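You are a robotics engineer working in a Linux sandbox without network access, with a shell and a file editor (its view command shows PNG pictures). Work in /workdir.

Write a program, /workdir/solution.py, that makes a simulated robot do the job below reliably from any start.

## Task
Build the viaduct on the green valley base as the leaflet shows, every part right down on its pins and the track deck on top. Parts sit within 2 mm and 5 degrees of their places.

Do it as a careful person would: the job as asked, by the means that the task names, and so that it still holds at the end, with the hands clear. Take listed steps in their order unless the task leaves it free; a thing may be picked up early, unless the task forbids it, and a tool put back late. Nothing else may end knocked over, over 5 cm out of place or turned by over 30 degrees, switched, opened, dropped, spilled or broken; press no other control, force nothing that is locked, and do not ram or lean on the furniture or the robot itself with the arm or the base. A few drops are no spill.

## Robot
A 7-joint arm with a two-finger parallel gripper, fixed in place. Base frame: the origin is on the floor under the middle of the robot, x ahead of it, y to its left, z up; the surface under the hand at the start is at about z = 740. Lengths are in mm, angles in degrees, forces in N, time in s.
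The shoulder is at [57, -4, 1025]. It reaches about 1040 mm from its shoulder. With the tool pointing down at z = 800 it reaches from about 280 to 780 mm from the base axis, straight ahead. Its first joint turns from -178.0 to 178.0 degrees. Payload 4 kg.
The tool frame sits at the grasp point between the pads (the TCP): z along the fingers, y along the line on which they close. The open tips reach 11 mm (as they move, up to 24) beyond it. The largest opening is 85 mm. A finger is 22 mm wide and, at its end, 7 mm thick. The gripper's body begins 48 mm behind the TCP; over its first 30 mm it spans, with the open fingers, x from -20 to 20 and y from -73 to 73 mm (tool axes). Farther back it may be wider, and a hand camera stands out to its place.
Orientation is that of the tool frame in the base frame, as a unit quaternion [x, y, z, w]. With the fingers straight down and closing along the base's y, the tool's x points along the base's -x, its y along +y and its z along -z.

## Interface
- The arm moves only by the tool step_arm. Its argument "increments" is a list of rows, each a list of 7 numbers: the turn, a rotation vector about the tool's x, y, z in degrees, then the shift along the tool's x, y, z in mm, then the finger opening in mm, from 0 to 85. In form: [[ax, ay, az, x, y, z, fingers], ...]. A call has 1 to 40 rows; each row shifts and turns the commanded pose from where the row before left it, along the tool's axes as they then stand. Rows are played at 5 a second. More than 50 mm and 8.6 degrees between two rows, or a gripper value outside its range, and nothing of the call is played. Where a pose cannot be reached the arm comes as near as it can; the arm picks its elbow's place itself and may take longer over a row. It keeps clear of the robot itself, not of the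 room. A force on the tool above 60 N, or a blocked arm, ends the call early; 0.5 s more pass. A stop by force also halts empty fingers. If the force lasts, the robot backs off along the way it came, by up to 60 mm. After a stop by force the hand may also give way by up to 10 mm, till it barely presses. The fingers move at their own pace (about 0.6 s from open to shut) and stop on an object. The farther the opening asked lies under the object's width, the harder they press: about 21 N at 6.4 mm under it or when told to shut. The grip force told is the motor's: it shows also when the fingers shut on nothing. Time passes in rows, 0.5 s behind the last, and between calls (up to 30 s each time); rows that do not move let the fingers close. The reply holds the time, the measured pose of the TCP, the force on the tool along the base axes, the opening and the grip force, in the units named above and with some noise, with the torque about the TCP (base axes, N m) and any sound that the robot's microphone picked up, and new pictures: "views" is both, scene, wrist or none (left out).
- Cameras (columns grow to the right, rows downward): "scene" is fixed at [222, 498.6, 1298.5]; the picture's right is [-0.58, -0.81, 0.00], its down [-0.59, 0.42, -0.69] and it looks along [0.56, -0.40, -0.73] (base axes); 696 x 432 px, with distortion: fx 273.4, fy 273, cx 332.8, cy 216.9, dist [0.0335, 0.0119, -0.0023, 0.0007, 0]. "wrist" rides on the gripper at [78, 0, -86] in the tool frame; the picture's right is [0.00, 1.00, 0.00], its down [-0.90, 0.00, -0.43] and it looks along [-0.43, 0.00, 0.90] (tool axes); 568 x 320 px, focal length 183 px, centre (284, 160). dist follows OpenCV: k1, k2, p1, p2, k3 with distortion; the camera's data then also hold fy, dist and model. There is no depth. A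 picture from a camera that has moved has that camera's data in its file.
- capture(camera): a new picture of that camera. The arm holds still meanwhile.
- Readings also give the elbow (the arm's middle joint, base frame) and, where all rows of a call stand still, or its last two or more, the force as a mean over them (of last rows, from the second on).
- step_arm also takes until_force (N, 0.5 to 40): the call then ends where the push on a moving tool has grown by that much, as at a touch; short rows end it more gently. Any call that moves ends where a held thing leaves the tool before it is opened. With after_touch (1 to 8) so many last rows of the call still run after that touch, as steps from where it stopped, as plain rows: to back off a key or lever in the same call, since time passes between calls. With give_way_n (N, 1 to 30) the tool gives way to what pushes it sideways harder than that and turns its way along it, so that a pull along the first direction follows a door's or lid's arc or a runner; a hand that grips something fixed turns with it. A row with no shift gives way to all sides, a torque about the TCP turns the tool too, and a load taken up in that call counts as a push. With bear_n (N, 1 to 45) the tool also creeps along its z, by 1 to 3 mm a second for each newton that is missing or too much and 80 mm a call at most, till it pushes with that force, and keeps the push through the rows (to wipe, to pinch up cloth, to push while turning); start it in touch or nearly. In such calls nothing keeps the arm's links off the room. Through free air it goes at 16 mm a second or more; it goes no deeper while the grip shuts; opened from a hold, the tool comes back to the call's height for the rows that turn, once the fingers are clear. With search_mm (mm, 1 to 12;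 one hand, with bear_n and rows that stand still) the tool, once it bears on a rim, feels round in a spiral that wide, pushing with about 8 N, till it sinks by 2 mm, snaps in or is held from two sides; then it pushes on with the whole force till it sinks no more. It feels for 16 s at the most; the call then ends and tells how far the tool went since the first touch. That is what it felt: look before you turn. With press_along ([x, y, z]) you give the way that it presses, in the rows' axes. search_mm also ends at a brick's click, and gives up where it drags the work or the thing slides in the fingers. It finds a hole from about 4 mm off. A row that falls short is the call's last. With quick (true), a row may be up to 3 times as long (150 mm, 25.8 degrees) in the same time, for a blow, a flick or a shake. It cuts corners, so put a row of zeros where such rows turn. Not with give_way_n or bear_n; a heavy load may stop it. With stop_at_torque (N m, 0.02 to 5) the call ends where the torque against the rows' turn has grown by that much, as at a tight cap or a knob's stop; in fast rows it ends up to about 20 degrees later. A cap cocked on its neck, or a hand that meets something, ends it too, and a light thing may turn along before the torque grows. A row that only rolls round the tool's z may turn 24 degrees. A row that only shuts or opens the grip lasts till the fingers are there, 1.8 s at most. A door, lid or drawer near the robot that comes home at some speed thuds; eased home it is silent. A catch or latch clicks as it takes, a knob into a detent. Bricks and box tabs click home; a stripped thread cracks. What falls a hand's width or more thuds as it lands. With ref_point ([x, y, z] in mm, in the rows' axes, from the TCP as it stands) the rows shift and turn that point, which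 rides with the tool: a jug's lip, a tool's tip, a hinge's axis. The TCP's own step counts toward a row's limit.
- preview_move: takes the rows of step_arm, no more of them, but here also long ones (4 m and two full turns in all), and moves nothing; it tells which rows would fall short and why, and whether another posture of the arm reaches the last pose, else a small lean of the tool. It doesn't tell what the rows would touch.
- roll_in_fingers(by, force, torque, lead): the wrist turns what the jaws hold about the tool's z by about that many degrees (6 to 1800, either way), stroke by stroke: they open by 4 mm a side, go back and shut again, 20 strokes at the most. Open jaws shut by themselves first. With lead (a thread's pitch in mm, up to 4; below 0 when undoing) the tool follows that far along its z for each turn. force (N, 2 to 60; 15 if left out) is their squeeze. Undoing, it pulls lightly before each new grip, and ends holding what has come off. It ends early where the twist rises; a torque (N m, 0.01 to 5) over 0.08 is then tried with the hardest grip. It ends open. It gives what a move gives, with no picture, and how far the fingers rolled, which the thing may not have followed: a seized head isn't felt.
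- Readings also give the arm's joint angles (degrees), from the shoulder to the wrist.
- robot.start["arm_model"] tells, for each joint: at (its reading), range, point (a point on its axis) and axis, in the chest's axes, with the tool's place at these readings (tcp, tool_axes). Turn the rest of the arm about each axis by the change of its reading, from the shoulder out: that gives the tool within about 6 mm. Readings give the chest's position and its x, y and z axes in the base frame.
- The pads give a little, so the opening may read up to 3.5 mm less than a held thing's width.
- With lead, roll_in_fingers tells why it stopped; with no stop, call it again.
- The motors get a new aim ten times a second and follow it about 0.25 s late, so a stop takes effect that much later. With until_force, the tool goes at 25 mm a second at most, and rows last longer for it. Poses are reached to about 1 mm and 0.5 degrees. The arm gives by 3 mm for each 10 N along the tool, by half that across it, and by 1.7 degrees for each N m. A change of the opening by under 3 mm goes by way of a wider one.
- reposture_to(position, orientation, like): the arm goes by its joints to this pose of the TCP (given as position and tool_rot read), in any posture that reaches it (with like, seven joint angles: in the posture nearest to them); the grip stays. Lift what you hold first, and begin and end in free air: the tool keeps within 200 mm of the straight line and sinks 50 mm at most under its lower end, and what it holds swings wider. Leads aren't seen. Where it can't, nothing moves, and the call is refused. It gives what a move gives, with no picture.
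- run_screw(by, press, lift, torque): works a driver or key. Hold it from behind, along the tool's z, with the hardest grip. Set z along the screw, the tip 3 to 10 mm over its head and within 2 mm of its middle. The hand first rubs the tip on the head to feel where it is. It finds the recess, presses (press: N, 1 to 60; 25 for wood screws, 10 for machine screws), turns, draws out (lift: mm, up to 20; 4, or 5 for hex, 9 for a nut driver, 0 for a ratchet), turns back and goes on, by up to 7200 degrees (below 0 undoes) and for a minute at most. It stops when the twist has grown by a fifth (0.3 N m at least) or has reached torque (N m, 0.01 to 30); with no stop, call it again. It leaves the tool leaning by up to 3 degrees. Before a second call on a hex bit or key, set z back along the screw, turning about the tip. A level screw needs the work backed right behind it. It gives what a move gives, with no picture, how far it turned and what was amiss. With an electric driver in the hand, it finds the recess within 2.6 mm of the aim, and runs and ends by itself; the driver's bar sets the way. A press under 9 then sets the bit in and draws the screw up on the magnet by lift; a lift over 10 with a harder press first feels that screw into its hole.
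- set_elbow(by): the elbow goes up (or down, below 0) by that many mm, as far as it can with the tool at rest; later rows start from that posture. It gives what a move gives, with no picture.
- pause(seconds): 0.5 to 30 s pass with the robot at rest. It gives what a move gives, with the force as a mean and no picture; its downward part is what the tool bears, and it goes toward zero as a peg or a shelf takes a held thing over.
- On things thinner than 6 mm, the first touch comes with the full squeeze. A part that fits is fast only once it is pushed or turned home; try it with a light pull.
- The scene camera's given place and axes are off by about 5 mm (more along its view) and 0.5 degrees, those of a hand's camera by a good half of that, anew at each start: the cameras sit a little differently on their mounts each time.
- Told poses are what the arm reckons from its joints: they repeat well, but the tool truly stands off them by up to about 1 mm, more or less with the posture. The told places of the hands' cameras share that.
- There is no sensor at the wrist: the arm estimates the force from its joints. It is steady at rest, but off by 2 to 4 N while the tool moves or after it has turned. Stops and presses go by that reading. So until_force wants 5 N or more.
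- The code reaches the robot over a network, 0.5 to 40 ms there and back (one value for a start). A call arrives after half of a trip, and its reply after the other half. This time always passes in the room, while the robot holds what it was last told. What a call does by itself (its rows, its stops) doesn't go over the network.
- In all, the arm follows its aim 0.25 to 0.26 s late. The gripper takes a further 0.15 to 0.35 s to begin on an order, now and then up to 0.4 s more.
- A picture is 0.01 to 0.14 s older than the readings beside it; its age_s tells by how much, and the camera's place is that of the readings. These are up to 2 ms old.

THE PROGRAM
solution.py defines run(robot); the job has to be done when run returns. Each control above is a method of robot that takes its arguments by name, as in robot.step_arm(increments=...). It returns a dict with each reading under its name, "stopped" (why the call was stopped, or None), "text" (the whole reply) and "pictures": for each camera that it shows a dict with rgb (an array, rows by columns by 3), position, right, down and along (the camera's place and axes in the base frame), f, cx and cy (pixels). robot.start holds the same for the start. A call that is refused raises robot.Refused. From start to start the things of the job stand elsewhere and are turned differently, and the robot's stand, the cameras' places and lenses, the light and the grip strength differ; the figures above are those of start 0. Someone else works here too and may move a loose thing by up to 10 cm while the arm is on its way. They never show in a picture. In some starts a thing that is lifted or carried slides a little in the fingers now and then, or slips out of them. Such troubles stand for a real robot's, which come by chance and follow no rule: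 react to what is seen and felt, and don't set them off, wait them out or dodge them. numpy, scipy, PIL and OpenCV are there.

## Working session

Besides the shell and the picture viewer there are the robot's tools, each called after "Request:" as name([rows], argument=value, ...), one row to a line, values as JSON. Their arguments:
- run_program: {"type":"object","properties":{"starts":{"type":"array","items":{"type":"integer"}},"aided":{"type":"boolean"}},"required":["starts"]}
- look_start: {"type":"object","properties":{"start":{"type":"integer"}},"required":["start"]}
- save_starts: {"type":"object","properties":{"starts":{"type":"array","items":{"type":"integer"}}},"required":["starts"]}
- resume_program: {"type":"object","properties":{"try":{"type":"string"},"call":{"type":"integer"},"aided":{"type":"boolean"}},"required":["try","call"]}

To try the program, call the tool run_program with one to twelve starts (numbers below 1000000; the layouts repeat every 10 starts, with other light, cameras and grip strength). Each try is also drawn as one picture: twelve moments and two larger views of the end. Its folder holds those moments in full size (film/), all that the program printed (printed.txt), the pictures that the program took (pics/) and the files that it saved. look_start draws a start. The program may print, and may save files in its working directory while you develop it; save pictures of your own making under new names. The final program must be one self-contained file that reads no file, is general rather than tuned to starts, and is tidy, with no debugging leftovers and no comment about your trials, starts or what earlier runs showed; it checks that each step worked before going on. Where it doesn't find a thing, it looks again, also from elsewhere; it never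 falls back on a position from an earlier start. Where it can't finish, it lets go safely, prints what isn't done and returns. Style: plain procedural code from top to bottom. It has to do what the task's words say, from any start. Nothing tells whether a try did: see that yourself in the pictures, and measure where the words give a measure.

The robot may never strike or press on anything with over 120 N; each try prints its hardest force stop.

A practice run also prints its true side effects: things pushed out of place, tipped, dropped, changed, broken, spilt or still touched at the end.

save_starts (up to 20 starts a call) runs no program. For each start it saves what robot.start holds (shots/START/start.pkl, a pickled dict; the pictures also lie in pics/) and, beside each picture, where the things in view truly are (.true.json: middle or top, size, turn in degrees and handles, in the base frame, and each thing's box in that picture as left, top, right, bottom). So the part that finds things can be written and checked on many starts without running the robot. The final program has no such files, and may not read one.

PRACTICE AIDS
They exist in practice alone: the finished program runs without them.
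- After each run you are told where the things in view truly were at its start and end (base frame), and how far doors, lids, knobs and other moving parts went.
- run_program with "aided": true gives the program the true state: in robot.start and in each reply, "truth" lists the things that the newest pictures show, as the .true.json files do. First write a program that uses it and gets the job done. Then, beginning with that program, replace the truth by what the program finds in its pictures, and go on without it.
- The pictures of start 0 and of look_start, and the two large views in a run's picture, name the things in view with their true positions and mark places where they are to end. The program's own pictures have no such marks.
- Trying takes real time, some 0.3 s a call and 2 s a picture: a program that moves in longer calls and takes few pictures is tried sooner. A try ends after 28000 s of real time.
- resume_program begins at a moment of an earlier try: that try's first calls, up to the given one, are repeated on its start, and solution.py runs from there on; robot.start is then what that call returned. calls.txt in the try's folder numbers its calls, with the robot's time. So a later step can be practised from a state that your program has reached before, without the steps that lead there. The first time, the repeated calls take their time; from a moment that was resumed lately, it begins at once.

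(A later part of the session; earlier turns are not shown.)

```bash
cd /workdir; cat src/s1_shapes.py src/s2_arm.py src/s3_move.py
```

```text
"""Builds the viaduct on the valley base, in the order of the leaflet.

The hand camera is calibrated on the grain of the table. The base and the parts are found by
fitting their known shapes to pictures. Each part is looked at closely, picked up, measured in the
fingers, lowered on its pins by feel and checked. Lengths are in mm and angles in degrees; a pose is
a 4 x 4 matrix in the robot's base frame.
"""
import heapq
import itertools

import cv2
import numpy as np
from scipy import ndimage
from scipy.optimize import differential_evolution, least_squares
from scipy.spatial import ConvexHull
from scipy.spatial.transform import Rotation


# ---------------------------------------------------------------- poses

UP = np.array([0.0, 0.0, 1.0])


def pose(position=(0, 0, 0), turn=(0, 0, 0)):
    """The pose with that position and rotation vector."""
    result = np.eye(4)
    result[:3, :3] = cv2.Rodrigues(np.radians(np.array(turn, float)))[0]
    result[:3, 3] = position
    return result


def flat_pose(x, y, z, yaw=0.0):
    return pose((x, y, z), (0, 0, yaw))


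def inverse(frame):
    return np.linalg.inv(frame)


def moved(frame, points):
    return np.asarray(points) @ frame[:3, :3].T + frame[:3, 3]


def raised(frame, height):
    return pose((0, 0, height)) @ frame


def turned_about(frame, point, turn):
    return pose(point, turn) @ pose(-np.asarray(point)) @ frame


def turn_of(frame):
    return Rotation.from_matrix(frame[:3, :3]).as_rotvec(degrees=True)


def heading(vector):
    return np.degrees(np.arctan2(vector[1], vector[0]))


def length(vector):
    return np.linalg.norm(vector, axis=-1)


def unit(vector):
    return vector / np.maximum(length(vector), 1e-9)[..., None]


def angle_between(a, b):
    return np.degrees(np.arccos(np.clip(unit(a) @ unit(b), -1, 1)))


def lattice(*axes):
    """All combinations of the values along the axes, one to a row."""
    return np.stack(np.meshgrid(*axes, indexing="ij"), -1).reshape(-1, len(axes)).astype(float)


def around(span, step):
    """Values from -span to span, with zero among them, at most a step apart."""
    return np.linspace(-span, span, 2 * int(np.ceil(span / step)) + 1)


# ---------------------------------------------------------------- shapes

def solid(corners, is_pin=False):
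    """A convex body: its corners and its outward face planes."""
    corners = np.array(corners, float)
    planes = ConvexHull(corners).equations
    first = np.unique(planes.round(4) + 0.0, axis=0, return_index=True)[1]
    return {"corners": corners, "planes": planes[first], "is_pin": is_pin}


def block(xs, ys, zs):
    return solid(list(itertools.product(xs, ys, zs)))


def pin(x, y, z, radius, height):
    rings = ((radius, 0), (radius, height - radius * 0.9), (1.0, height))
    angles = np.arange(8) * np.pi / 4
    return solid([(x + r * np.cos(a), y + r * np.sin(a), z + h) for r, h in rings for a in angles],
                 is_pin=True)


def depth_outside(body, points):
    """For each point, how far it lies outside the body's planes (below 0: inside)."""
    return (points @ body["planes"][:, :3].T + body["planes"][:, 3]).max(-1)


def inside_any(bodies, points):
    result = np.zeros(len(points), bool)
    for body in bodies:
        result |= depth_outside(body, points) < 0
    return result


def edge_pieces(bodies, piece_length):
    """The edges in short pieces: rows of middle, half vector, both face normals and a pin flag."""
    pieces = []
    for body in bodies:
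        corners, planes = body["corners"], body["planes"]
        others = [other for other in bodies if other is not body]
        on_face = np.abs(corners @ planes[:, :3].T + planes[:, 3]) < 1e-3
        for i, j in itertools.combinations(range(len(planes)), 2):
            ends = corners[on_face[:, i] & on_face[:, j]]
            if len(ends) < 2:
                continue
            count = int(np.ceil(length(ends[1] - ends[0]) / piece_length))
            half = (ends[1] - ends[0]) / count / 2
            a, b = planes[i, :3], planes[j, :3]
            beside = 0.1 * unit(np.array([b - 2 * a, a - 2 * b, a + b]))
            for k in range(count):
                middle = ends[0] + half * (2 * k + 1)
                filled = inside_any(others, middle + beside)
                is_seam = (filled[0] or filled[1]) and not filled[2]
                if not is_seam:
                    pieces.append([*middle, *half, *a, *b, body["is_pin"]])
    return np.array(pieces)


def skin_points(bodies, spacing):
    """Points that cover the faces of the bodies, corners and edges included."""
    points = []
    for body in bodies:
        for a, b, c in body["corners"][ConvexHull(body["corners"]).simplices]:
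            count = int(np.ceil(max(length(a - b), length(b - c), length(c - a)) / spacing))
            steps = lattice(range(count + 1), range(count + 1))
            steps = steps[steps.sum(1) <= count] / count
            points.append(a + steps @ [b - a, c - a])
    points = np.concatenate(points)
    first = np.unique(np.round(points / (0.7 * spacing)), axis=0, return_index=True)[1]
    return np.concatenate([points[first]] + [body["corners"] for body in bodies])


def resting_poses(corners, middle):
    """The ways in which a body can lie on the plane z = 0, the upright one first."""
    planes = solid(corners)["planes"]
    rests = []
    for plane in planes[np.argsort(planes[:, 2])]:
        height = -plane[:3] @ middle - plane[3]
        slants = length(np.cross(planes[:, :3], plane[:3]))
        depths = -planes @ [*middle + height * plane[:3], 1]
        if (depths[slants > 1e-3] / slants[slants > 1e-3]).min() > 0.1 * height:
            axis = unit(np.cross(UP, plane[:3]) + (1e-6, 0, 0))
            rests.append(pose((0, 0, height), axis * angle_between(plane[:3], -UP)) @ pose(-middle))
    return rests


def hole_rims(places):
    """The edge pieces round the holes in a part's underside."""
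    return [[x + 2.9 * np.cos(a), y + 2.9 * np.sin(a), 0, -1.2 * np.sin(a), 1.2 * np.cos(a), 0,
             *-UP, *-UP, 0] for x, y in places for a in np.arange(8) * np.pi / 4]


def shape(bodies, colour, grip_axes=(), marks=(), piece_length=7.0):
    """A part of the kit. Its origin is the middle of its underside; x runs along the viaduct."""
    bulk = np.concatenate([body["corners"] for body in bodies if not body["is_pin"]])
    corners = np.concatenate([body["corners"] for body in bodies])
    corners = corners[ConvexHull(corners).vertices]
    middle, edges = (bulk.min(0) + bulk.max(0)) / 2, edge_pieces(bodies, piece_length)
    return {"bodies": bodies, "colour": colour, "grip_axes": grip_axes, "corners": corners,
            "size": np.ptp(bulk, axis=0), "middle": middle, "rests": resting_poses(corners, middle),
            "edges": np.array([*edges, *marks]), "main edges": edges[edges[:, 12] == 0],
            "skin": skin_points(bodies, piece_length)}


def pin_pair(x, z):
    return [pin(x, y, z, 2.5, 8.2) for y in (-9, 9)]


def pier_shape(height):
    return shape([block((-9, 9), (-16, 16), (0, height))] + pin_pair(0, height), "stone", (0, 1),
                 HOLE_PAIR)


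def channel(half_length, outer, inner, bottom, floor, top):
    xs = (-half_length, half_length)
    return [block(xs, (-outer, outer), (bottom, floor)),
            block(xs, (inner, outer), (floor, top)), block(xs, (-outer, -inner), (floor, top))]


HOLE_PAIR = hole_rims(((0, -9), (0, 9)))
FOOTING_OUTLINE = ((-13, -19), (0, -28), (13, -19), (13, 19), (0, 28), (-13, 19))
VALLEY_X = (-216, -167, -110, -70, -42, 42, 70, 110, 167, 216)
VALLEY_Z = (60, 60, 36, 36, 12, 12, 24, 24, 60, 60)
VALLEY_HALF_WIDTH = 48
RIVER_HALF_WIDTH = 42


def valley_shape():
    slices = [solid([(VALLEY_X[k], y, z) for k in (i, i + 1) for z in (0, VALLEY_Z[k])
                     for y in (-VALLEY_HALF_WIDTH, VALLEY_HALF_WIDTH)])
              for i in range(len(VALLEY_X) - 1)]
    pins = [body for x in (-192, -90, 0, 90, 192)
            for body in pin_pair(x, np.interp(x, VALLEY_X, VALLEY_Z))]
    banks = [[x, y, min(VALLEY_Z), 0, 4, 0, *UP, *UP, 0]
             for x in (-RIVER_HALF_WIDTH, RIVER_HALF_WIDTH) for y in range(-44, 45, 8)]
    return shape(slices + pins, "green", marks=banks, piece_length=10.0)


SHAPES = {
    "base": valley_shape(),
    "abutment": shape([block((-20, 20), (-19, 19), (0, 40)), block((-9.4, 20), (-19, 19), (40, 59)),
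                       pin(-16, 0, 40, 2, 5)], "stone", (0, 1)),
    "footing": shape([solid([(x, y, z) for x, y in FOOTING_OUTLINE for z in (0, 14)])]
                     + pin_pair(0, 14), "grey", (0,), HOLE_PAIR),
    "short pier": pier_shape(38),
    "medium pier": pier_shape(50),
    "tall pier": pier_shape(62),
    "cap": shape([block((-12, 12), (-19, 19), (0, 12)), pin(-6, 0, 12, 2, 5), pin(6, 0, 12, 2, 5)],
                 "grey", (0, 1), HOLE_PAIR),
    "girder": shape(channel(44.4, 11.6, 8.55, 0, 6, 16), "red", (1,)),
    "deck": shape(channel(179.8, 14.6, 12.6, 7, 10, 17) + [block((-179.8, 179.8), (-8, 8), (0, 7))],
                  "part", (1,), piece_length=12.0),
}

# The leaflet: each part with its place on the base (x, z, yaw), in building order.
LEAFLET = [
    ("abutment", -190, 60, 180), ("abutment", 190, 60, 0),
    ("footing", -90, 36, 0), ("footing", 0, 12, 0), ("footing", 90, 24, 0),
    ("short pier", -90, 50, 0), ("tall pier", 0, 26, 0), ("medium pier", 90, 38, 0),
    ("cap", -90, 88, 0), ("cap", 0, 88, 0), ("cap", 90, 88, 0),
    ("girder", -135, 100, 0), ("girder", -45, 100, 0), ("girder", 45, 100, 0),
    ("girder", 135, 100, 0),
    ("deck", 0, 109, 0),
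]


def tip_reach(opening):
    """How far the finger tips stand beyond the TCP; the fingers swing on links."""
    return np.sqrt(57.15 ** 2 - (opening / 2 - 4.9) ** 2) - 32.0


def hand_bodies(opening):
    """The two fingers and the rest of the hand, as convex bodies in the tool frame."""
    tip, y = tip_reach(opening), opening / 2

    def pair(half_width, *outline):
        return [solid([(x, side * b, z) for x in (-half_width, half_width) for b, z in outline])
                for side in (-1, 1)]

    fingers = pair(11, (y, tip), (y + 7.5, tip), (y + 12.5, tip - 8), (y + 14, tip - 38),
                   (y, tip - 38))
    rest = pair(19.5, (y, tip - 45), (y + 14, tip - 45), (22, -92), (5, -92), (5, -82))
    rest += pair(14, (y, tip - 37), (y + 30, tip - 38), (69 + y / 9, -48 - y / 1.5), (60, -96),
                 (25, -100))
    angles = np.arange(12) * np.pi / 6
    rest += [block((-18, 18), (-30, 30), (-100, -53)),
             solid([(r * np.cos(a), r * np.sin(a), z) for a in angles
                    for r, z in ((39, -95), (42, -330))]),
             block((-56, -28), (-20, 20), (-132, -85)),
             solid([(x, b, z) for x, z in ((92, -82), (103, -108), (64, -95), (38, -135))
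                    for b in (-22, 22)]),
             block((30, 80), (-47, 47), (-170, -138))]
    return fingers, rest


# ---------------------------------------------------------------- the arm's joints

SHOULDER = np.array([60.0, 0.0, 1025.0])
UPPER_ARM, FOREARM, HAND_LENGTH = 420.8, 314.4, 309.5
JOINT_LIMITS = np.array([175, 126, 175, 145, 175, 117, 175])
FULL_REACH = 728.0
ELBOW_ROOM = 90.0
SWIVELS = np.radians(np.arange(-60, 61, 10))


def tool_pose(position, camera_side, tilt):
    """The hand with its camera toward a heading; a tilt above 0 swings the fingers that way too."""
    return pose(position, (0, 0, camera_side)) @ pose(turn=(0, -tilt, 0)) @ pose(turn=(180, 0, 0))


def wrist_of(tool):
    return tool[:3, 3] - HAND_LENGTH * tool[:3, 2]


def arm_at(joints):
    """The tool's pose and the elbow's place at these joint angles."""
    q = joints
    elbow = (pose(SHOULDER, (0, 0, q[0])) @ pose(turn=(0, q[1], 0))
             @ pose((0, 0, UPPER_ARM), (0, 0, -q[2])))
    tool = (elbow @ pose(turn=(0, q[3], 0)) @ pose((0, 0, FOREARM), (0, 0, -q[4]))
            @ pose(turn=(0, q[5], 0)) @ pose((0, 0, HAND_LENGTH), (0, 0, 180 - q[6])))
    return tool, elbow[:3, 3]


def postures(tool):
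    """Joint angles and elbow places that give this pose, one for each swivel of the elbow."""
    line = wrist_of(tool) - SHOULDER
    span = length(line)
    if not 200 < span < UPPER_ARM + FOREARM:
        return np.zeros((0, 7)), np.zeros((0, 3))
    ahead = line / span
    side = unit(np.cross(UP, ahead))
    along = (span ** 2 + UPPER_ARM ** 2 - FOREARM ** 2) / (2 * span)
    out = np.outer(np.cos(SWIVELS), np.cross(ahead, side)) + np.outer(np.sin(SWIVELS), side)
    upper = (along * ahead + np.sqrt(UPPER_ARM ** 2 - along ** 2) * out) / UPPER_ARM
    fore = (line - UPPER_ARM * upper) / FOREARM
    hand = np.broadcast_to(tool[:3, 2], fore.shape)
    shoulder_axis, elbow_axis = unit(np.cross(UP, upper)), unit(np.cross(upper, fore))
    wrist_axis = unit(np.cross(fore, hand))

    def roll(a, b, axis):
        return np.arctan2((np.cross(a, b) * axis).sum(-1), (a * b).sum(-1))

    joints = [np.stack([np.arctan2(upper[:, 1], upper[:, 0]), np.arccos(upper[:, 2]),
                        -roll(shoulder_axis, elbow_axis, upper), roll(upper, fore, elbow_axis),
                        -roll(elbow_axis, flip * wrist_axis, fore),
                        roll(fore, hand, flip * wrist_axis),
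                        -roll(flip * wrist_axis, -tool[:3, 1], hand)], 1) for flip in (1, -1)]
    return np.degrees(np.concatenate(joints)), np.tile(SHOULDER + UPPER_ARM * upper, (2, 1))


def best_posture(job, tool):
    """The easiest joint angles for a pose and their strain, or None where there are none."""
    joints, elbows = postures(tool)
    if length(wrist_of(tool) - SHOULDER) > FULL_REACH + 1 or not len(joints):
        return None
    room = (JOINT_LIMITS - np.abs(joints)).min(1)
    from_wall = wall_distance(job, elbows)
    strain = (np.tile(SWIVELS, 2) ** 2 + (np.maximum(30 - room, 0) / 25) ** 2
              + 2 * (np.maximum(22 - np.abs(joints[:, 5]), 0) / 15) ** 2
              + (joints[:, 4] / 140) ** 2 + 0.3 * (joints[:, 5] < 0)
              + (np.maximum(12 - joints[:, 1], 0) / 12) ** 2
              + (np.maximum(190 - from_wall, 0) / 60) ** 2)
    strain[(room < 7) | (from_wall < ELBOW_ROOM + 25) | (np.abs(joints[:, 0]) > 120)] = np.inf
    best = strain.argmin()
    return (joints[best], strain[best]) if np.isfinite(strain[best]) else None


def leaned_into_reach(tool, pivot):
    """The pose, leaned about a point as little as brings it into reach, and that lean."""
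    axis = unit(np.cross(wrist_of(tool) - pivot, SHOULDER - pivot))
    far, arm = length(SHOULDER - pivot), length(wrist_of(tool) - pivot)
    widest = np.arccos(np.clip((far ** 2 + arm ** 2 - FULL_REACH ** 2) / (2 * far * arm), -1, 1))
    lean = max(angle_between(wrist_of(tool) - pivot, SHOULDER - pivot) - np.degrees(widest), 0.0)
    return turned_about(tool, pivot, lean * axis), lean


def wall_distance(job, points):
    """How far each point is from the nearest wall or leaflet."""
    distance = np.full(len(points), 1000.0)
    for wall in job["walls"]:
        distance = np.minimum(distance, depth_outside(wall, points))
    return distance


# ---------------------------------------------------------------- obstacles

FAR = 25.0
TALLEST_PART = 70.0


def bodies_at(bodies, frame):
    back = inverse(frame)
    return [{"corners": moved(frame, body["corners"]), "planes": body["planes"] @ back,
             "is_pin": body["is_pin"]} for body in bodies]


def known_things(job):
    return ([job["base"]] if job["base"] else []) + job["built"] + job["loose"]


def obstacles(job, without=None):
    """All that stands on the table as convex bodies, packed for clearance()."""
    bodies = list(job["clutter"])
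    for thing in known_things(job):
        if thing is not without:
            boxed = [block(*zip(b["corners"].min(0), b["corners"].max(0))) if b["is_pin"] else b
                     for b in SHAPES[thing["kind"]]["bodies"]]
            bodies += bodies_at(boxed, thing["pose"])
    return {"low": np.array([body["corners"].min(0) for body in bodies]) - FAR,
            "high": np.array([body["corners"].max(0) for body in bodies]) + FAR,
            "planes": np.array([np.resize(body["planes"], (8, 4)) for body in bodies])}


def clearance(things, points):
    """The least distance of the points from the obstacles, up to FAR."""
    least = FAR
    near = ((things["low"] < points.max(0)) & (things["high"] > points.min(0))).all(1)
    for planes, high in zip(things["planes"][near], things["high"][near]):
        low_points = points[points[:, 2] < high[2]]
        least = min(least, (planes[:, :3] @ low_points.T + planes[:, 3:]).max(0).min())
    return least


def hand_points(job, opening):
    """Points on the fingers and on the rest of the hand, in the tool frame."""
    key = int(round(opening))
    if key not in job["hand points"]:
        fingers, rest = hand_bodies(key)
        job["hand points"][key] = skin_points(fingers, 5), skin_points(rest, 13)
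    return job["hand points"][key]


def hand_room(job, things, tool, opening):
    """The room round the hand; its bulky upper part is given a wider berth than the fingers."""
    fingers, rest = (moved(tool, points) for points in hand_points(job, opening))
    return min(clearance(things, fingers), clearance(things, rest) - 3,
               wall_distance(job, fingers).min() - 3, wall_distance(job, rest).min() - 6,
               rest[:, 2].min() - job["table"] - 5)


# ---------------------------------------------------------------- moving

LEVELS = np.array([110, 135, 160, 185, 215, 250])


def take_in(job, reply):
    """Keeps the readings of a reply."""
    job["reply"] = reply
    job["tool"] = pose(reply["position"],
                       Rotation.from_quat(reply["tool_rot"]).as_rotvec(degrees=True))
    job["opening"] = float(np.clip(reply["gripper_width"], 0, 85))
    return reply


def safe_share(job, goal):
    """How much of the straight way to a pose the tool can go before the elbow nears a wall."""
    elbow, now, then = job["reply"]["elbow"], postures(job["tool"])[1], postures(goal)[1]
    if not (len(now) and len(then)):
        return 1.0
    swivel = length(now - elbow).argmin()
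    first, last = wall_distance(job, np.array([elbow, elbow + then[swivel] - now[swivel]]))
    return max(first - ELBOW_ROOM, 0) / (first - last) if last < min(first - 1, ELBOW_ROOM) else 1.0


def slide(job, goal, step=30.0, **options):
    """Moves the tool straight toward a pose."""
    start, share = job["tool"], safe_share(job, goal)
    shift, turn = share * (goal - start)[:3, 3], share * turn_of(inverse(start) @ goal)
    count = int(np.clip(np.ceil(max(length(shift) / step, length(turn) / 5)), 1, 40))
    rows = [[*turn / count, *shift @ (start @ pose(turn=turn * k / count))[:3, :3] / count,
             job["grip"]] for k in range(count)]
    take_in(job, job["robot"].step_arm(increments=np.array(rows).tolist(), **options))


def set_grip(job, opening):
    job["grip"] = float(opening)
    take_in(job, job["robot"].step_arm(increments=[[0, 0, 0, 0, 0, 0, job["grip"]]] * 2))


def tip_of(tool):
    return moved(tool, (0, 0, 20))


def hover(tool, height):
    above = raised(tool, height)
    return leaned_into_reach(above, tip_of(above))[0]


def nearest_posture(tool, like):
    joints = postures(tool)[0]
    joints = joints[(np.abs(joints) < JOINT_LIMITS - 2).all(1)]
    return joints[length(joints - like).argmin()] if len(joints) else None


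def room_at(job, things, tool, headroom=0.0):
    """The room round the hand and what it holds, if they are to stay that far above the table."""
    room, floor = hand_room(job, things, tool, job["opening"]), job["table"] + headroom
    if job["held"]:
        part = moved(tool @ job["in hand"], SHAPES[job["held"]["kind"]]["skin"])
        room = min(room, clearance(things, part), wall_distance(job, part).min(),
                   part[:, 2].min() - floor)
    return min(room, tip_of(tool)[2] - floor - 10)


def swing_is_free(job, things, start, end):
    """Whether the arm can go by its joints from one posture to the other."""
    ends = [arm_at(start)[0], arm_at(end)[0]]
    needed = np.clip(min(room_at(job, things, tool) for tool in ends) - 1, 6, 14)
    count = int(max(length((ends[1] - ends[0])[:3, 3]) / 12,
                    np.abs((end - start) / (2, 2, 4, 3, 4, 3, 5)).max())) + 3
    for share in sorted(np.linspace(0, 1, count), key=lambda share: share * 4 % 1):
        tool, elbow = arm_at(start + share * (end - start))
        if (wall_distance(job, elbow[None])[0] < ELBOW_ROOM
                or room_at(job, things, tool, TALLEST_PART - 5) < needed):
            return False
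    return True


def off_the_walls(job, tool):
    """The pose, shifted level until the hand has room to swing."""
    points = moved(tool, hand_points(job, job["opening"])[1])
    for wall in job["walls"]:
        lack = max(30 - depth_outside(wall, points).min(), 0)
        tool = pose(lack * unit(wall["planes"][0, :3] * (1, 1, 0))) @ tool
    return tool


def stops_over(job, tool, joints, levels):
    """Stops from which the arm may swing: each with the way to it from a pose, and its posture."""
    stops = []
    for lift in np.unique(np.maximum(job["table"] + levels - tool[2, 3], 0)):
        above = hover(tool, lift)
        clear = off_the_walls(job, above)
        before, joints = joints, joints if np.allclose(clear, tool) else nearest_posture(clear, joints)
        if joints is None or np.abs(joints - before).max() > 100:
            break
        stops.append({"via": above, "tool": clear, "joints": joints})
    return stops


def stops_between(job, start, end):
    """Stops on the way from one stop to another, and over the middle of the work area."""
    tools = []
    for share, level in itertools.product(np.linspace(0, 1, 5), (120, 160, 210, 290)):
        tool = arm_at(start["joints"] + share * (end["joints"] - start["joints"]))[0]
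        on_the_way = (start["tool"] + share * (end["tool"] - start["tool"]))[:2, 3]
        for place in (on_the_way, job["middle"]):
            tools.append(pose([*place, job["table"] + level] - tool[:3, 3]) @ tool)
        tools.append(tool_pose(tools[-1][:3, 3], heading(tool[:3, 0]), 0))
    tools = [hover(off_the_walls(job, tool), 0) for tool in tools]
    found = [best_posture(job, tool) for tool in tools]
    return [{"tool": tool, "joints": best[0]} for tool, best in zip(tools, found) if best]


def find_route(job, goal, levels):
    """The lowest and shortest chain of stops, with free swings between, that leads to a pose."""
    found, things = best_posture(job, goal), obstacles(job, job["held"])
    starts = stops_over(job, job["tool"], np.array(job["reply"]["joint angles"]), levels)
    ends = stops_over(job, goal, found[0], levels) if found else []
    if not (starts and ends):
        return None
    stops = ends + starts + stops_between(job, starts[0], ends[0])
    joints = np.array([stop["joints"] for stop in stops])
    heights = np.array([stop["tool"][2, 3] - job["table"] for stop in stops])
    costs = length(joints[:, None] - joints) / 2 + heights
    to_go = costs[:, :len(ends)].min(1) * (np.arange(len(stops)) >= len(ends))
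    queue = sorted((heights[i] + to_go[i], heights[i], [i])
                   for i in range(len(ends), len(ends) + len(starts)))
    unreached = set(range(len(stops)))
    while queue:
        _, cost, chain = heapq.heappop(queue)
        last = chain[-1]
        if last in unreached and (len(chain) == 1 or swing_is_free(job, things, *joints[chain[-2:]])):
            if last < len(ends):
                return [stops[i] for i in chain]
            unreached.remove(last)
            for i in unreached:
                further = cost + costs[last, i]
                heapq.heappush(queue, (further + to_go[i], further, chain + [i]))
    return None


def slide_through(job, poses):
    """Slides along the poses in turn and tells whether nothing stopped the arm."""
    for tool in poses:
        if length(tool[:3, 3] - job["tool"][:3, 3]) > 2:
            slide(job, tool)
            if job["reply"]["stopped"]:
                return False
    return True


def swing(job, tool, joints, halvings=3):
    """Goes to a pose by the joints, in halves if the arc is wide. Tells whether it got there."""
    half_way = (joints + job["reply"]["joint angles"]) / 2
    middle = arm_at(half_way)[0]
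    bulge = (middle - (job["tool"] + tool) / 2)[:3, 3]
    sag = min(job["tool"][2, 3], tool[2, 3]) - middle[2, 3]
    if not halvings or (length(bulge) < 140 and sag < 25):
        try:
            reply = job["robot"].reposture_to(
                position=tool[:3, 3].tolist(), like=joints.tolist(),
                orientation=Rotation.from_matrix(tool[:3, :3]).as_quat().tolist())
            return not take_in(job, reply)["stopped"]
        except job["robot"].Refused:
            if not halvings:
                return False
    return swing(job, middle, half_way, halvings - 1) and swing(job, tool, joints, halvings - 1)


def travel(job, goal):
    """Takes the tool over all obstacles to a pose in free air and tells whether it got there."""
    for lowest in (0, 1, 3):
        route = find_route(job, goal, LEVELS[lowest:])
        if lowest or not route or len(route) > 2: note(job, "  route", lowest, route and [round(s["tool"][2, 3]) for s in route])  # DBG
        if not (route and slide_through(job, [route[0]["via"], route[0]["tool"]])):
            break
        if (np.abs(route[0]["joints"] - job["reply"]["joint angles"]).max() < 25
                and all(swing(job, stop["tool"], stop["joints"]) for stop in route[1:])):
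            return (slide_through(job, [route[-1]["via"], goal])
                    and length(job["tool"][:3, 3] - goal[:3, 3]) < 4)
        if job["reply"]["stopped"]:
            break
    return False
```

```bash
cd /workdir; cat src/s4_camera.py src/s5_fit.py src/s6_survey.py
```

```text
# ---------------------------------------------------------------- pictures

def project(view, points):
    """Pixel places of points; those behind the camera land far outside the picture."""
    local = (points - view["camera"][:3, 3]) @ view["camera"][:3, :3]
    return local[..., :2] / np.maximum(local[..., 2:], 1e-3) * view["focal"] + view["centre"]


def rays(view, pixels):
    flat = (pixels - view["centre"]) / view["focal"]
    return flat @ view["camera"][:3, :2].T + view["camera"][:3, 2]


def on_level(view, pixels, z):
    """Where the pixels' rays meet a level plane."""
    eye, way = view["camera"][:3, 3], rays(view, pixels)
    return eye + way * (z - eye[2]) / np.minimum(way[..., 2:], -1e-3)


def look_up(image, pixels, outside=0):
    """The image's values at the nearest pixels."""
    u, v = np.moveaxis(np.rint(np.clip(pixels, -9, 9999)).astype(int), -1, 0)
    within = (u >= 0) & (v >= 0) & (u < image.shape[1]) & (v < image.shape[0])
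    return np.where(within, image[v * within, u * within], outside)


def from_above(view, image, points, outside=0.0):
    """The image as it falls on a two-dimensional grid of points."""
    pixels = np.clip(project(view, points), -9, 9999).astype(np.float32)
    return cv2.remap(image.astype(np.float32), pixels, None, cv2.INTER_LINEAR, borderValue=outside)


def outline_mask(view, bodies, frame, margin=0):
    """The pixels that the bodies cover, widened by a margin."""
    mask = np.zeros(view["rgb"].shape[:2], np.uint8)
    for body in bodies:
        corners = moved(frame, body["corners"])
        depth = (corners - view["camera"][:3, 3]) @ view["camera"][:3, 2] - 8
        cuts = [corners[i] + (corners[j] - corners[i]) * depth[i] / (depth[i] - depth[j])
                for i in np.flatnonzero(depth > 0) for j in np.flatnonzero(depth <= 0)]
        if (depth > 0).any():
            pixels = project(view, np.array([*corners[depth > 0], *cuts]))
            cv2.fillConvexPoly(mask, cv2.convexHull(np.rint(pixels).astype(np.int32)), 1)
    return cv2.dilate(mask, np.ones((2 * margin + 1,) * 2, np.uint8)) > 0


def ramp(values, zero, one):
    return np.clip((values - zero) / (one - zero), 0, 1)


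def tones(rgb):
    """Lightness, redness and yellowness, all logarithmic: light and colour cast only shift them."""
    red, green, blue = np.moveaxis(np.log(cv2.GaussianBlur(rgb, (0, 0), 0.8) + 2), -1, 0)
    return np.stack([(red + green + blue) / 3, red - green, green - blue], -1)


def wood_tone(view, tone, table):
    """The tone of the table top, which is the large yellowish area within the arm's reach."""
    pixels = lattice(range(0, tone.shape[1], 4), range(0, tone.shape[0], 4))
    places = on_level(view, pixels, table)
    u, v = pixels.astype(int).T
    samples = tone[v, u]
    likely = (view["clear"][v, u] & (length(places[:, :2]) < 900) & (samples[:, 0] > 3.9)
              & (samples[:, 1] > -0.06) & (samples[:, 1] < 0.3))
    samples = samples[likely] if likely.sum() > 50 else samples
    yellow = np.percentile(samples[:, 2], 88)
    return np.median(samples[np.abs(samples[:, 2] - yellow + 0.03) < 0.08], 0)


def sort_colours(job, view, wood=None):
    """Gives each pixel its likeness, from 0 to 1, to each of the kit's colours."""
    tone = tones(view["rgb"])
    wood = wood_tone(view, tone, job["table"]) if wood is None else wood.copy()
    woody = view["clear"] & (length(tone[..., 1:] - wood[1:]) < 0.05)
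    if woody.sum() > 2000:
        wood[0] = np.percentile(tone[woody, 0], 60)
    light, red, yellow = np.moveaxis(tone - wood, -1, 0)
    green = ramp(red, -0.10, -0.17) * ramp(yellow, 0.0, 0.12)
    neutral = ramp(red, 0.25, 0.15) * ramp(red, -0.28, -0.18) * (1 - green)
    dull = ramp(yellow + 1.2 * red + 0.27 * np.clip(light, -1.25, 0), -0.12, -0.19)
    pale = ramp(yellow + 0.08 * np.clip(light, -1, 0), -0.09, -0.15)
    colours = {"green": green,
               "blue": ramp(red, -0.22, -0.35) * ramp(yellow, -0.12, -0.22),
               "red": ramp(red, 0.2, 0.36),
               "grey": neutral * pale * ramp(light, -1.5, -1.1),
               "stone": neutral * dull * ramp(light, 0.12, -0.02)}
    colours["part"] = np.max([colours["red"], neutral * dull, pale * ramp(red, -0.3, -0.2),
                              ramp(red - yellow, 0.12, 0.2)], axis=0)
    colours["thing"] = np.max([*colours.values(), dull, ramp(light, -1.0, -1.3)], axis=0)
    colours["not table"] = np.maximum(colours["thing"], ramp(light, -0.4, -0.6))
    view["colours"] = {name: cv2.morphologyEx(image, cv2.MORPH_CLOSE, np.ones((5, 5)))
                       for name, image in colours.items()}
    view["wood"] = wood


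def aim_view(job, view):
    """Applies the hand camera's calibration to a view and masks the hand in it."""
    view["camera"] = view["tool"] @ job["mount"]
    fingers, rest = hand_bodies(view["opening"])
    margin = 2 if job["calibrated"] else 14
    view["clear"] = ~(outline_mask(view, fingers, view["tool"], margin)
                      | outline_mask(view, rest[:5], view["tool"], 2 * margin))


def told_pose(picture):
    axes = np.stack([picture[name] for name in ("right", "down", "along")], 1)
    return pose(picture["position"], Rotation.from_matrix(axes).as_rotvec(degrees=True))


def make_view(job, reply, camera):
    picture = reply["pictures"][camera]
    rgb = np.asarray(picture["rgb"], np.float32)
    view = {"tool": job["tool"], "camera": told_pose(picture), "opening": job["opening"], "rgb": rgb,
            "focal": np.array([picture["f"], picture.get("fy", picture["f"])]),
            "centre": np.array([picture["cx"], picture["cy"]])}
    if "dist" in picture:
        lens = np.diag([*view["focal"], 1.0])
        lens[:2, 2] = view["centre"]
        view["rgb"] = cv2.undistort(rgb, lens, np.asarray(picture["dist"], float))
    view["clear"] = view["rgb"].max(-1) > 0
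    if camera == "wrist":
        aim_view(job, view)
    sort_colours(job, view, job["wood"] if camera == "wrist" else None)
    return view


def snap(job, camera="wrist"):
    """Lets the arm come to rest and takes a picture."""
    reply = job["robot"].step_arm(increments=[[0, 0, 0, 0, 0, 0, job["grip"]]], views=camera)
    return make_view(job, take_in(job, reply), camera)


def vantage(job, target, camera_side, tilt, distance):
    """The tool pose that shows a point at that distance, clear of the fingers."""
    tool = tool_pose((0, 0, 0), camera_side, tilt)
    seen = moved(tool @ job["mount"], distance * unit(np.array([0, -0.15, 1])))
    return pose(target - seen) @ tool


def look_at(job, target, camera_side, tilt, distance):
    """Takes a picture of a point from as near the wished vantage as the arm can get."""
    things = obstacles(job, job["held"])
    changes = lattice(around(100, 20), around(40, 10), (0, 30, 60))
    tried = 0
    for turn, nod, back in changes[np.argsort(length(changes / (30, 15, 40)), kind="stable")]:
        tool = vantage(job, target, camera_side + turn, tilt + nod, distance + back)
        found = best_posture(job, tool)
        if found and found[1] < 2.5 and room_at(job, things, tool) > 15:
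            if travel(job, tool):
                return [snap(job)]
            tried += 1
            if tried == 3:
                break
    return []


# ---------------------------------------------------------------- calibration

def table_grid(job, xs, ys):
    """A grid of points on the table, laid out along the base."""
    grid = moved(job["front"], lattice(xs, ys, [0])).reshape(len(xs), len(ys), 3)
    grid[..., 2] = job["table"]
    return grid


def grain_matches(job, views):
    """Pixels that show the same spot of wood grain in two views, with their weights."""
    grid = table_grid(job, np.arange(-400, 401), np.arange(-520, 81))
    maps = []
    for view in views:
        flat = from_above(view, np.log(view["rgb"] @ np.float32([0.2, 0.4, 0.4]) + 4), grid)
        eye = view["camera"][:3, 3]
        usable = from_above(view, view["clear"] & (view["colours"]["thing"] < 0.7), grid) > 0.9
        usable &= length(grid - eye) ** 2 / (eye[2] - job["table"]) < 620
        maps.append((cv2.GaussianBlur(flat, (0, 0), 1.2) - cv2.GaussianBlur(flat, (0, 0), 5),
                     cv2.erode(usable.astype(np.uint8), np.ones((55, 55)), borderValue=0)))
    matches = []
    for i, j in itertools.combinations(range(len(views)), 2):
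        found = []
        for a, b in np.argwhere((maps[i][1] & maps[j][1])[30:-30:20, 30:-30:20]) * 20 + 30:
            fit = cv2.matchTemplate(maps[j][0][a - 30:a + 31, b - 30:b + 31],
                                    maps[i][0][a - 18:a + 19, b - 18:b + 19], cv2.TM_CCOEFF_NORMED)
            k, m = np.unravel_index(fit.argmax(), fit.shape)
            if fit[k, m] < 0.7 or min(k, m) == 0 or max(k, m) == 24:
                continue
            c = fit[k - 1:k + 2, m - 1:m + 2].astype(float)
            mixed = (c[2, 2] + c[0, 0] - c[0, 2] - c[2, 0]) / 4
            sharpness = -np.array([[c[2, 1] + c[0, 1] - 2 * c[1, 1], mixed],
                                   [mixed, c[1, 2] + c[1, 0] - 2 * c[1, 1]]])
            if np.linalg.eigvalsh(sharpness)[0] > 0.003:
                slope = np.array([c[2, 1] - c[0, 1], c[1, 2] - c[1, 0]]) / 2
                shift = np.linalg.solve(sharpness, slope) + (k - 12, m - 12)
                axes = job["front"][:3, :2]
                found.append((project(views[i], grid[a, b]),
                              project(views[j], grid[a, b] + axes @ shift),
                              axes @ np.linalg.cholesky(sharpness / 0.15)))
        if found:
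            matches.append((i, j, *(np.array(column) for column in zip(*found))))
    return matches


def calibrate(job, views):
    """Finds how the camera sits on its mount, and the table's height, so that all views agree."""
    values, table, mount = np.zeros(7), job["table"], job["mount"]

    def mismatch(values, matches):
        error = pose(values[:3], values[3:6])
        aimed = [dict(view, camera=view["tool"] @ mount @ error) for view in views]
        z = table + values[6]
        gaps = [np.einsum("ni,nij->nj", on_level(aimed[i], a, z) - on_level(aimed[j], b, z), w)
                for i, j, a, b, w in matches]
        return np.concatenate([gap.ravel() for gap in gaps] + [values / (9, 9, 9, 1, 1, 1, 9)])

    for tolerance in (1.0, 0.3, 0.25):
        matches = grain_matches(job, views)
        as_told = tolerance < 1 and abs(values[6]) < 8
        limits = np.array([30, 30, 30, 5, 5, 5, 0.2 if as_told else 40])
        result = least_squares(mismatch, np.clip(values, -0.9 * limits, 0.9 * limits), args=(matches,),
                               bounds=(-limits, limits), loss="cauchy", f_scale=tolerance)
        values = result.x
        job.update(mount=mount @ pose(values[:3], values[3:6]), table=table + values[6])
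        job["calibrated"] = len(result.fun) > 200 and np.median(np.abs(result.fun)) < 0.5
        for view in views:
            aim_view(job, view)
    return job["calibrated"]


# ---------------------------------------------------------------- fitting shapes to pictures

PROFILE_STEP = 0.5
RESTRAINT = 0.6


def middle_of(thing):
    return moved(thing["pose"], SHAPES[thing["kind"]]["middle"])


def bulk_of(kind):
    return [body for body in SHAPES[kind]["bodies"] if not body["is_pin"]]


def blockers(things):
    """The face planes of the things' bodies, packed for is_hidden()."""
    return np.array([np.resize(body["planes"], (8, 4)) @ inverse(thing["pose"])
                     for thing in things for body in bulk_of(thing["kind"])]).reshape(-1, 8, 4)


def is_hidden(planes, points, eye):
    """For each point, whether one of the bodies lies between it and the eye."""
    at_point = np.einsum("bpk,nk->nbp", planes[..., :3], points) + planes[..., 3] + 0.2
    change = at_point - (planes[..., :3] @ eye + planes[..., 3] + 0.2)
    crossing = at_point / np.where(change == 0, 1e-9, change)
    enters = np.where(change >= 0, crossing, 0).max(2, initial=0)
    leaves = np.where(change < 0, crossing, 1).min(2, initial=1)
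    return (enters < leaves).any(1)


def in_sight(view, planes, points):
    shown = look_up(view["clear"], project(view, points), False)
    shown[shown] = ~is_hidden(planes, points[shown], view["camera"][:3, 3])
    return shown


def seen_edges(view, things, planes):
    """The middles and ends of those edge pieces of the things that a view shows."""
    middles, ends = [], []
    for thing in things:
        edges = SHAPES[thing["kind"]]["edges"]
        to_eye = moved(inverse(thing["pose"]), view["camera"][:3, 3]) - edges[:, :3]
        one, other = ((to_eye * edges[:, k:k + 3]).sum(1) > 0 for k in (6, 9))
        edges = edges[np.where(edges[:, 12] > 0, one ^ other, one | other)]
        middles.append(moved(thing["pose"], edges[:, :3]))
        ends.append(moved(thing["pose"], edges[:, :3] + edges[:, 3:6]))
    middles, ends = np.concatenate(middles), np.concatenate(ends)
    shown = in_sight(view, planes, middles)
    return middles[shown], ends[shown]


def edge_profiles(view, pixels, along, across, steps):
    """Across each piece, step by step: how strong an edge lies there, and exactly where."""
    offsets = PROFILE_STEP * np.arange(-steps - 5, steps + 6)
    line = pixels[:, None] + across[:, None] * offsets[:, None]
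    colour = np.mean([cv2.remap(view["rgb"], np.float32(line + share * along[:, None]), None,
                                cv2.INTER_CUBIC, borderMode=cv2.BORDER_REPLICATE)
                      for share in around(0.8, 0.3)], axis=0)
    level = ndimage.gaussian_filter1d(colour, 6, axis=1) + 6
    change = ndimage.gaussian_filter1d(colour, 1.4, axis=1, order=1) / PROFILE_STEP
    in_light = (change * unit(level)).sum(-1)
    size = np.sqrt(9 * (change ** 2).sum(-1) - 8.5 * in_light ** 2)
    before, after = np.roll(size, 1, 1), np.roll(size, -1, 1)
    is_peak = (size >= before) & (size > after) & look_up(view["clear"], line, False)
    where = offsets + PROFILE_STEP * (after - before) / np.maximum(4 * size - 2 * (before + after), 1e-6)
    strength = is_peak * size ** 2 / (size ** 2 + (0.05 * length(level)) ** 2)
    return strength[:, 5:-5], np.where(is_peak, where, offsets)[:, 5:-5]


def measure_edges(things, planes, views, moves, steps):
    """For all seen edge pieces: weight, shift in pixels for each move, and the edges near by."""
    pivot = middle_of(things[0])
    rows = []
    for view in views:
        middles, ends = seen_edges(view, things, planes)
        if len(middles):
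            pixels = project(view, middles)
            along = project(view, ends) - pixels
            across = unit(along[:, ::-1] * (-1, 1))
            speeds = moves[:, None, :3] + np.cross(np.radians(moves[:, None, 3:]), middles - pivot)
            shifts = ((project(view, middles + speeds / 100) - pixels) * across).sum(-1).T * 100
            rows.append((np.minimum(length(along), 5) / 3, shifts,
                         *edge_profiles(view, pixels, along, across, steps)))
    return [np.concatenate(column) for column in zip(*rows)]


def best_on_grid(weights, shifts, strength):
    """The amounts of the moves, each within -1 and 1, that lay the most pieces on edges."""
    spans = np.minimum(np.abs(shifts).max(0), 15) + 0.01
    spacing = max(0.8, (np.prod(2 * spans + 1) / 4000) ** (1 / len(spans)))
    amounts = lattice(*[around(1, spacing / span) for span in spans])
    near = ndimage.gaussian_filter1d(ndimage.maximum_filter1d(strength, 3, axis=1),
                                     1.2 * spacing, axis=1) * weights[:, None]
    places = PROFILE_STEP * (np.arange(near.shape[1]) - near.shape[1] // 2)
    scores = sum(np.interp(amounts @ shift, places, row, 0, 0) for shift, row in zip(shifts, near))
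    return amounts[(scores * (1 - 0.03 * length(amounts))).argmax()]


def best_near_by(weights, shifts, strength, where, reach, so_far):
    """The further amounts of the moves that lay the pieces best on the nearest edges."""
    nearest = (np.arange(len(where)), (strength * np.exp(-(where / reach) ** 2)).argmax(1))
    amounts = np.zeros(shifts.shape[1])
    for tolerance in reach * np.array([1, 0.6, 0.4, 0.3, 0.3]):
        misses = (shifts @ amounts - where[nearest]) / tolerance
        pull = shifts.T * weights * strength[nearest] / (1 + misses ** 2)
        amounts = np.linalg.solve(pull @ shifts + RESTRAINT * np.eye(len(amounts)),
                                  pull @ where[nearest] - RESTRAINT * so_far)
    return amounts


def fit_edges(things, others, views, moves):
    """Moves the things as one until their edges lie on those in the views.

    Each move is a shift and a turn about the first thing's middle, as large as is to be searched.
    Gives the change of pose, the share of the edges that the pictures bear out, and their amount.
    """
    change, moves, so_far = np.eye(4), np.array(moves, float), 0.0
    for steps, reach in ((30, None), (6, 1.8), (4, 1.2), (4, 1.0)):
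        placed = [dict(thing, pose=change @ thing["pose"]) for thing in things]
        measured = measure_edges(placed, blockers(placed + others), views, moves, steps)
        if not measured or len(measured[0]) < 6:
            return np.eye(4), 0.0, 0.0
        weights, shifts, strength, where = measured
        amounts = best_near_by(*measured, reach, so_far) if reach else best_on_grid(*measured[:3])
        so_far, move = so_far + amounts, amounts @ moves
        change = pose(move[:3]) @ turned_about(change, middle_of(placed[0]), move[3:])
    borne_out = (strength * np.exp(-(where - (shifts @ amounts)[:, None]) ** 2)).max(1)
    return change, np.average(borne_out, weights=weights), weights.sum()


def level_moves(shift, turn):
    return np.diag([shift, shift, 0, 0, 0, turn])[[0, 1, 5]]


def any_moves(thing, shift):
    """Moves every way, each of which takes the ends of a part about that far."""
    axes, size = thing["pose"][:3, :3].T, SHAPES[thing["kind"]]["size"]
    turns = np.degrees(2 * shift / np.sqrt(size @ size - size ** 2))
    return np.block([[shift * axes, 0 * axes], [0 * axes, turns[:, None] * axes]])


def turn_for(thing, shift):
    """The turn that shifts one end of a part by so much against the other."""
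    return np.degrees(shift / SHAPES[thing["kind"]]["size"].max())


def colour_share(thing, others, views, unseen=0.0):
    """How much of what the views show of a thing has its colour."""
    shape = SHAPES[thing["kind"]]
    skin = moved(thing["pose"], shape["skin"])
    inner = moved(thing["pose"], shape["middle"]
                  + np.clip(shape["skin"] - shape["middle"], 3 - shape["size"] / 2, shape["size"] / 2 - 3))
    planes = blockers([thing] + others)
    values = np.concatenate([look_up(view["colours"][shape["colour"]],
                                     project(view, inner[in_sight(view, planes, skin)]))
                             for view in views
                             if length(view["camera"][:3, 3] - middle_of(thing)) < 450] + [[]])
    return values.mean() if len(values) > 0.2 * len(skin) else unseen


# ---------------------------------------------------------------- the base and the room

LEAFLET_LEAN = 22.0
# Where to look, in the base's axes, with the turn and the tilt of the hand.
SURVEY_STOPS = ((130, -360, -50, 5), (220, -150, -40, 20), (230, 60, -20, 20), (90, -70, 0, 20),
                (0, 70, 0, 22), (-130, -70, 0, 20), (-240, 70, 10, 22), (-370, -60, 20, 20),
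                (-350, -300, 70, 10), (-100, -400, 20, -5))


def base_likeness(views, z, guesses):
    """For each guess (x, y, yaw), how well grass and river lie where the base would have them."""
    top = lattice(around(200, 25), (-32, 0, 32), [0])
    rim = np.concatenate([lattice(around(200, 50), (-64, 64), [0]),
                          lattice((-232, 232), (-32, 0, 32), [0])])
    spots = np.concatenate([top, rim])
    turn = np.exp(1j * np.radians(guesses[:, 2:]))
    flat = turn * (spots[:, 0] + 1j * spots[:, 1]) + guesses[:, :1] + 1j * guesses[:, 1:2]
    heights = np.broadcast_to(z + np.interp(spots[:, 0], VALLEY_X, VALLEY_Z), flat.shape)
    points = np.stack([flat.real, flat.imag, heights], -1)
    on_top = np.arange(len(spots)) < len(top)
    river = on_top & (np.abs(spots[:, 0]) < RIVER_HALF_WIDTH)
    total = np.zeros(len(guesses))
    for view in views:
        pixels = project(view, points)
        green, blue = (look_up(view["colours"][name] * view["clear"], pixels)
                       for name in ("green", "blue"))
        total += np.where(on_top, np.where(river, 2 * blue - green, green), -green - blue).sum(1)
    return total / len(top)


def spot_base(job, views):
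    """Roughly places the base, by its colours. Its y axis points away from the robot."""
    guesses = lattice(np.arange(450, 900, 20), around(80, 2), around(40, 8))
    bearing = np.radians(guesses[:, 1])
    guesses = np.stack([guesses[:, 0] * np.cos(bearing), guesses[:, 0] * np.sin(bearing),
                        guesses[:, 1] + guesses[:, 2] - 90], 1)
    for span in (24, 6, 0):
        scores = base_likeness(views, job["table"], guesses)
        best = guesses[scores >= scores.max() - 1e-6]
        best = best[len(best) // 2]
        guesses = best + span * lattice(*[around(1, 0.2)] * 3) * (1, 1, 0.3)
    if scores.max() < 0.45:
        return False
    job["front"] = flat_pose(best[0], best[1], job["table"], best[2])
    job["middle"] = moved(job["front"], (0, -240, 0))[:2]
    return True


def leaning_wall(slope, offset, left, right):
    front = np.array([slope, -1, np.tan(np.radians(LEAFLET_LEAN)), offset])
    return [front / length(front[:3]), [-1, 0, 0, left], [1, 0, 0, -right]]


def leaflet_walls(xs, ys, hidden):
    """A leaning wall for each long straight line behind which the table is hidden."""
    deep = ndimage.binary_opening(ndimage.binary_closing(hidden, np.ones((3, 5))), np.ones((1, 25)))
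    foot = np.where(deep.any(1), ys[deep.argmax(1)], np.inf)
    lines = lattice(around(0.25, 0.01), np.arange(-100, 300, 2)) @ [xs, np.ones_like(xs)]
    walls = []
    for _ in range(3):
        line = lines[(np.abs(lines - foot) < 5).sum(1).argmax()]
        runs = ndimage.label(foot < line + 40)[0]
        votes = np.bincount(runs[np.abs(line - foot) < 5], minlength=1)
        if votes.max() > 40:
            run = runs == votes.argmax()
            on_line = run & (np.abs(line - foot) < 5)
            walls.append(leaning_wall(*np.polyfit(xs[on_line], foot[on_line] - 2, 1),
                                      xs[run].min() - 10, xs[run].max() + 10))
            foot[run] = np.inf
    return walls


def find_walls(job, views):
    """Takes the table's ends for walls, and what hides it behind the base for leaning leaflets."""
    xs, ys = np.arange(-640, 641, 2.0), np.arange(-440, 301, 2.0)
    grid = table_grid(job, xs, ys)
    bare, seen = np.zeros((2, *grid.shape[:2]))
    for view in views:
        weight = from_above(view, view["clear"], grid) / length(grid - view["camera"][:3, 3]) ** 4
        bare += weight * (1 - from_above(view, view["colours"]["thing"], grid))
        seen += weight
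    behind = ys > VALLEY_HALF_WIDTH + 10
    walls = leaflet_walls(xs, ys[behind], (bare < 0.25 * seen)[:, behind]) if job["base"] else []
    walls = walls or [leaning_wall(0, VALLEY_HALF_WIDTH, -2000, 2000)]
    job["dbg2"] = bare / (seen + 1e-30)  # DBG
    known = (seen[:, ~behind] > 0).sum(1)
    is_table = (bare > 0.5 * seen)[:, ~behind].sum(1) > np.maximum(0.35 * known, 10)
    for side in (-1, 1):
        end = (side * xs)[is_table].max(initial=0.0)
        if ((side * xs > end) & (known > 60)).sum() > 20:
            walls.append([[-side, 0, 0, end + 1]])
    job["walls"] = [{"planes": np.array(planes) @ inverse(job["front"])} for planes in walls]


def seek_base(job):
    """Looks for the base in the first pictures and then, if need be, from above on all sides."""
    views = [make_view(job, job["reply"], camera) for camera in job["reply"]["pictures"]]
    for bearing in (0, -25, 25, None):
        if spot_base(job, views):
            find_walls(job, views)
            return True
        if bearing is not None:
            place = moved(flat_pose(0, 0, job["table"], bearing), (550, 0, 260))
            if travel(job, tool_pose(place, bearing, 25)):
                views += [snap(job), snap(job, "scene")]
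    return False


def survey(job):
    """Pictures of the work area from all round, each time from other places."""
    away = heading(job["front"][:3, 1])
    first = np.sign(job["reply"]["joint angles"][6])
    aside = moved(flat_pose(0, 0, 0, 140 * job["surveys"]), (45 * bool(job["surveys"]), 0, 0))
    job["surveys"] += 1
    views = []
    for turn in (135, 45, -45, -135):
        place = aside + (*job["middle"], job["table"] + 170)
        if travel(job, tool_pose(place, away + first * turn, 0)):
            views.append(snap(job))
    if views and not job["base"]:
        job["wood"] = np.median([view["wood"] for view in views], axis=0)
        for view in views:
            sort_colours(job, view, job["wood"])
        spot_base(job, views)
        find_walls(job, views)
    for x, y, turn, tilt in SURVEY_STOPS:
        views += look_at(job, aside + moved(job["front"], (x, y, 0)), away + turn, tilt, 270)
    return views
```

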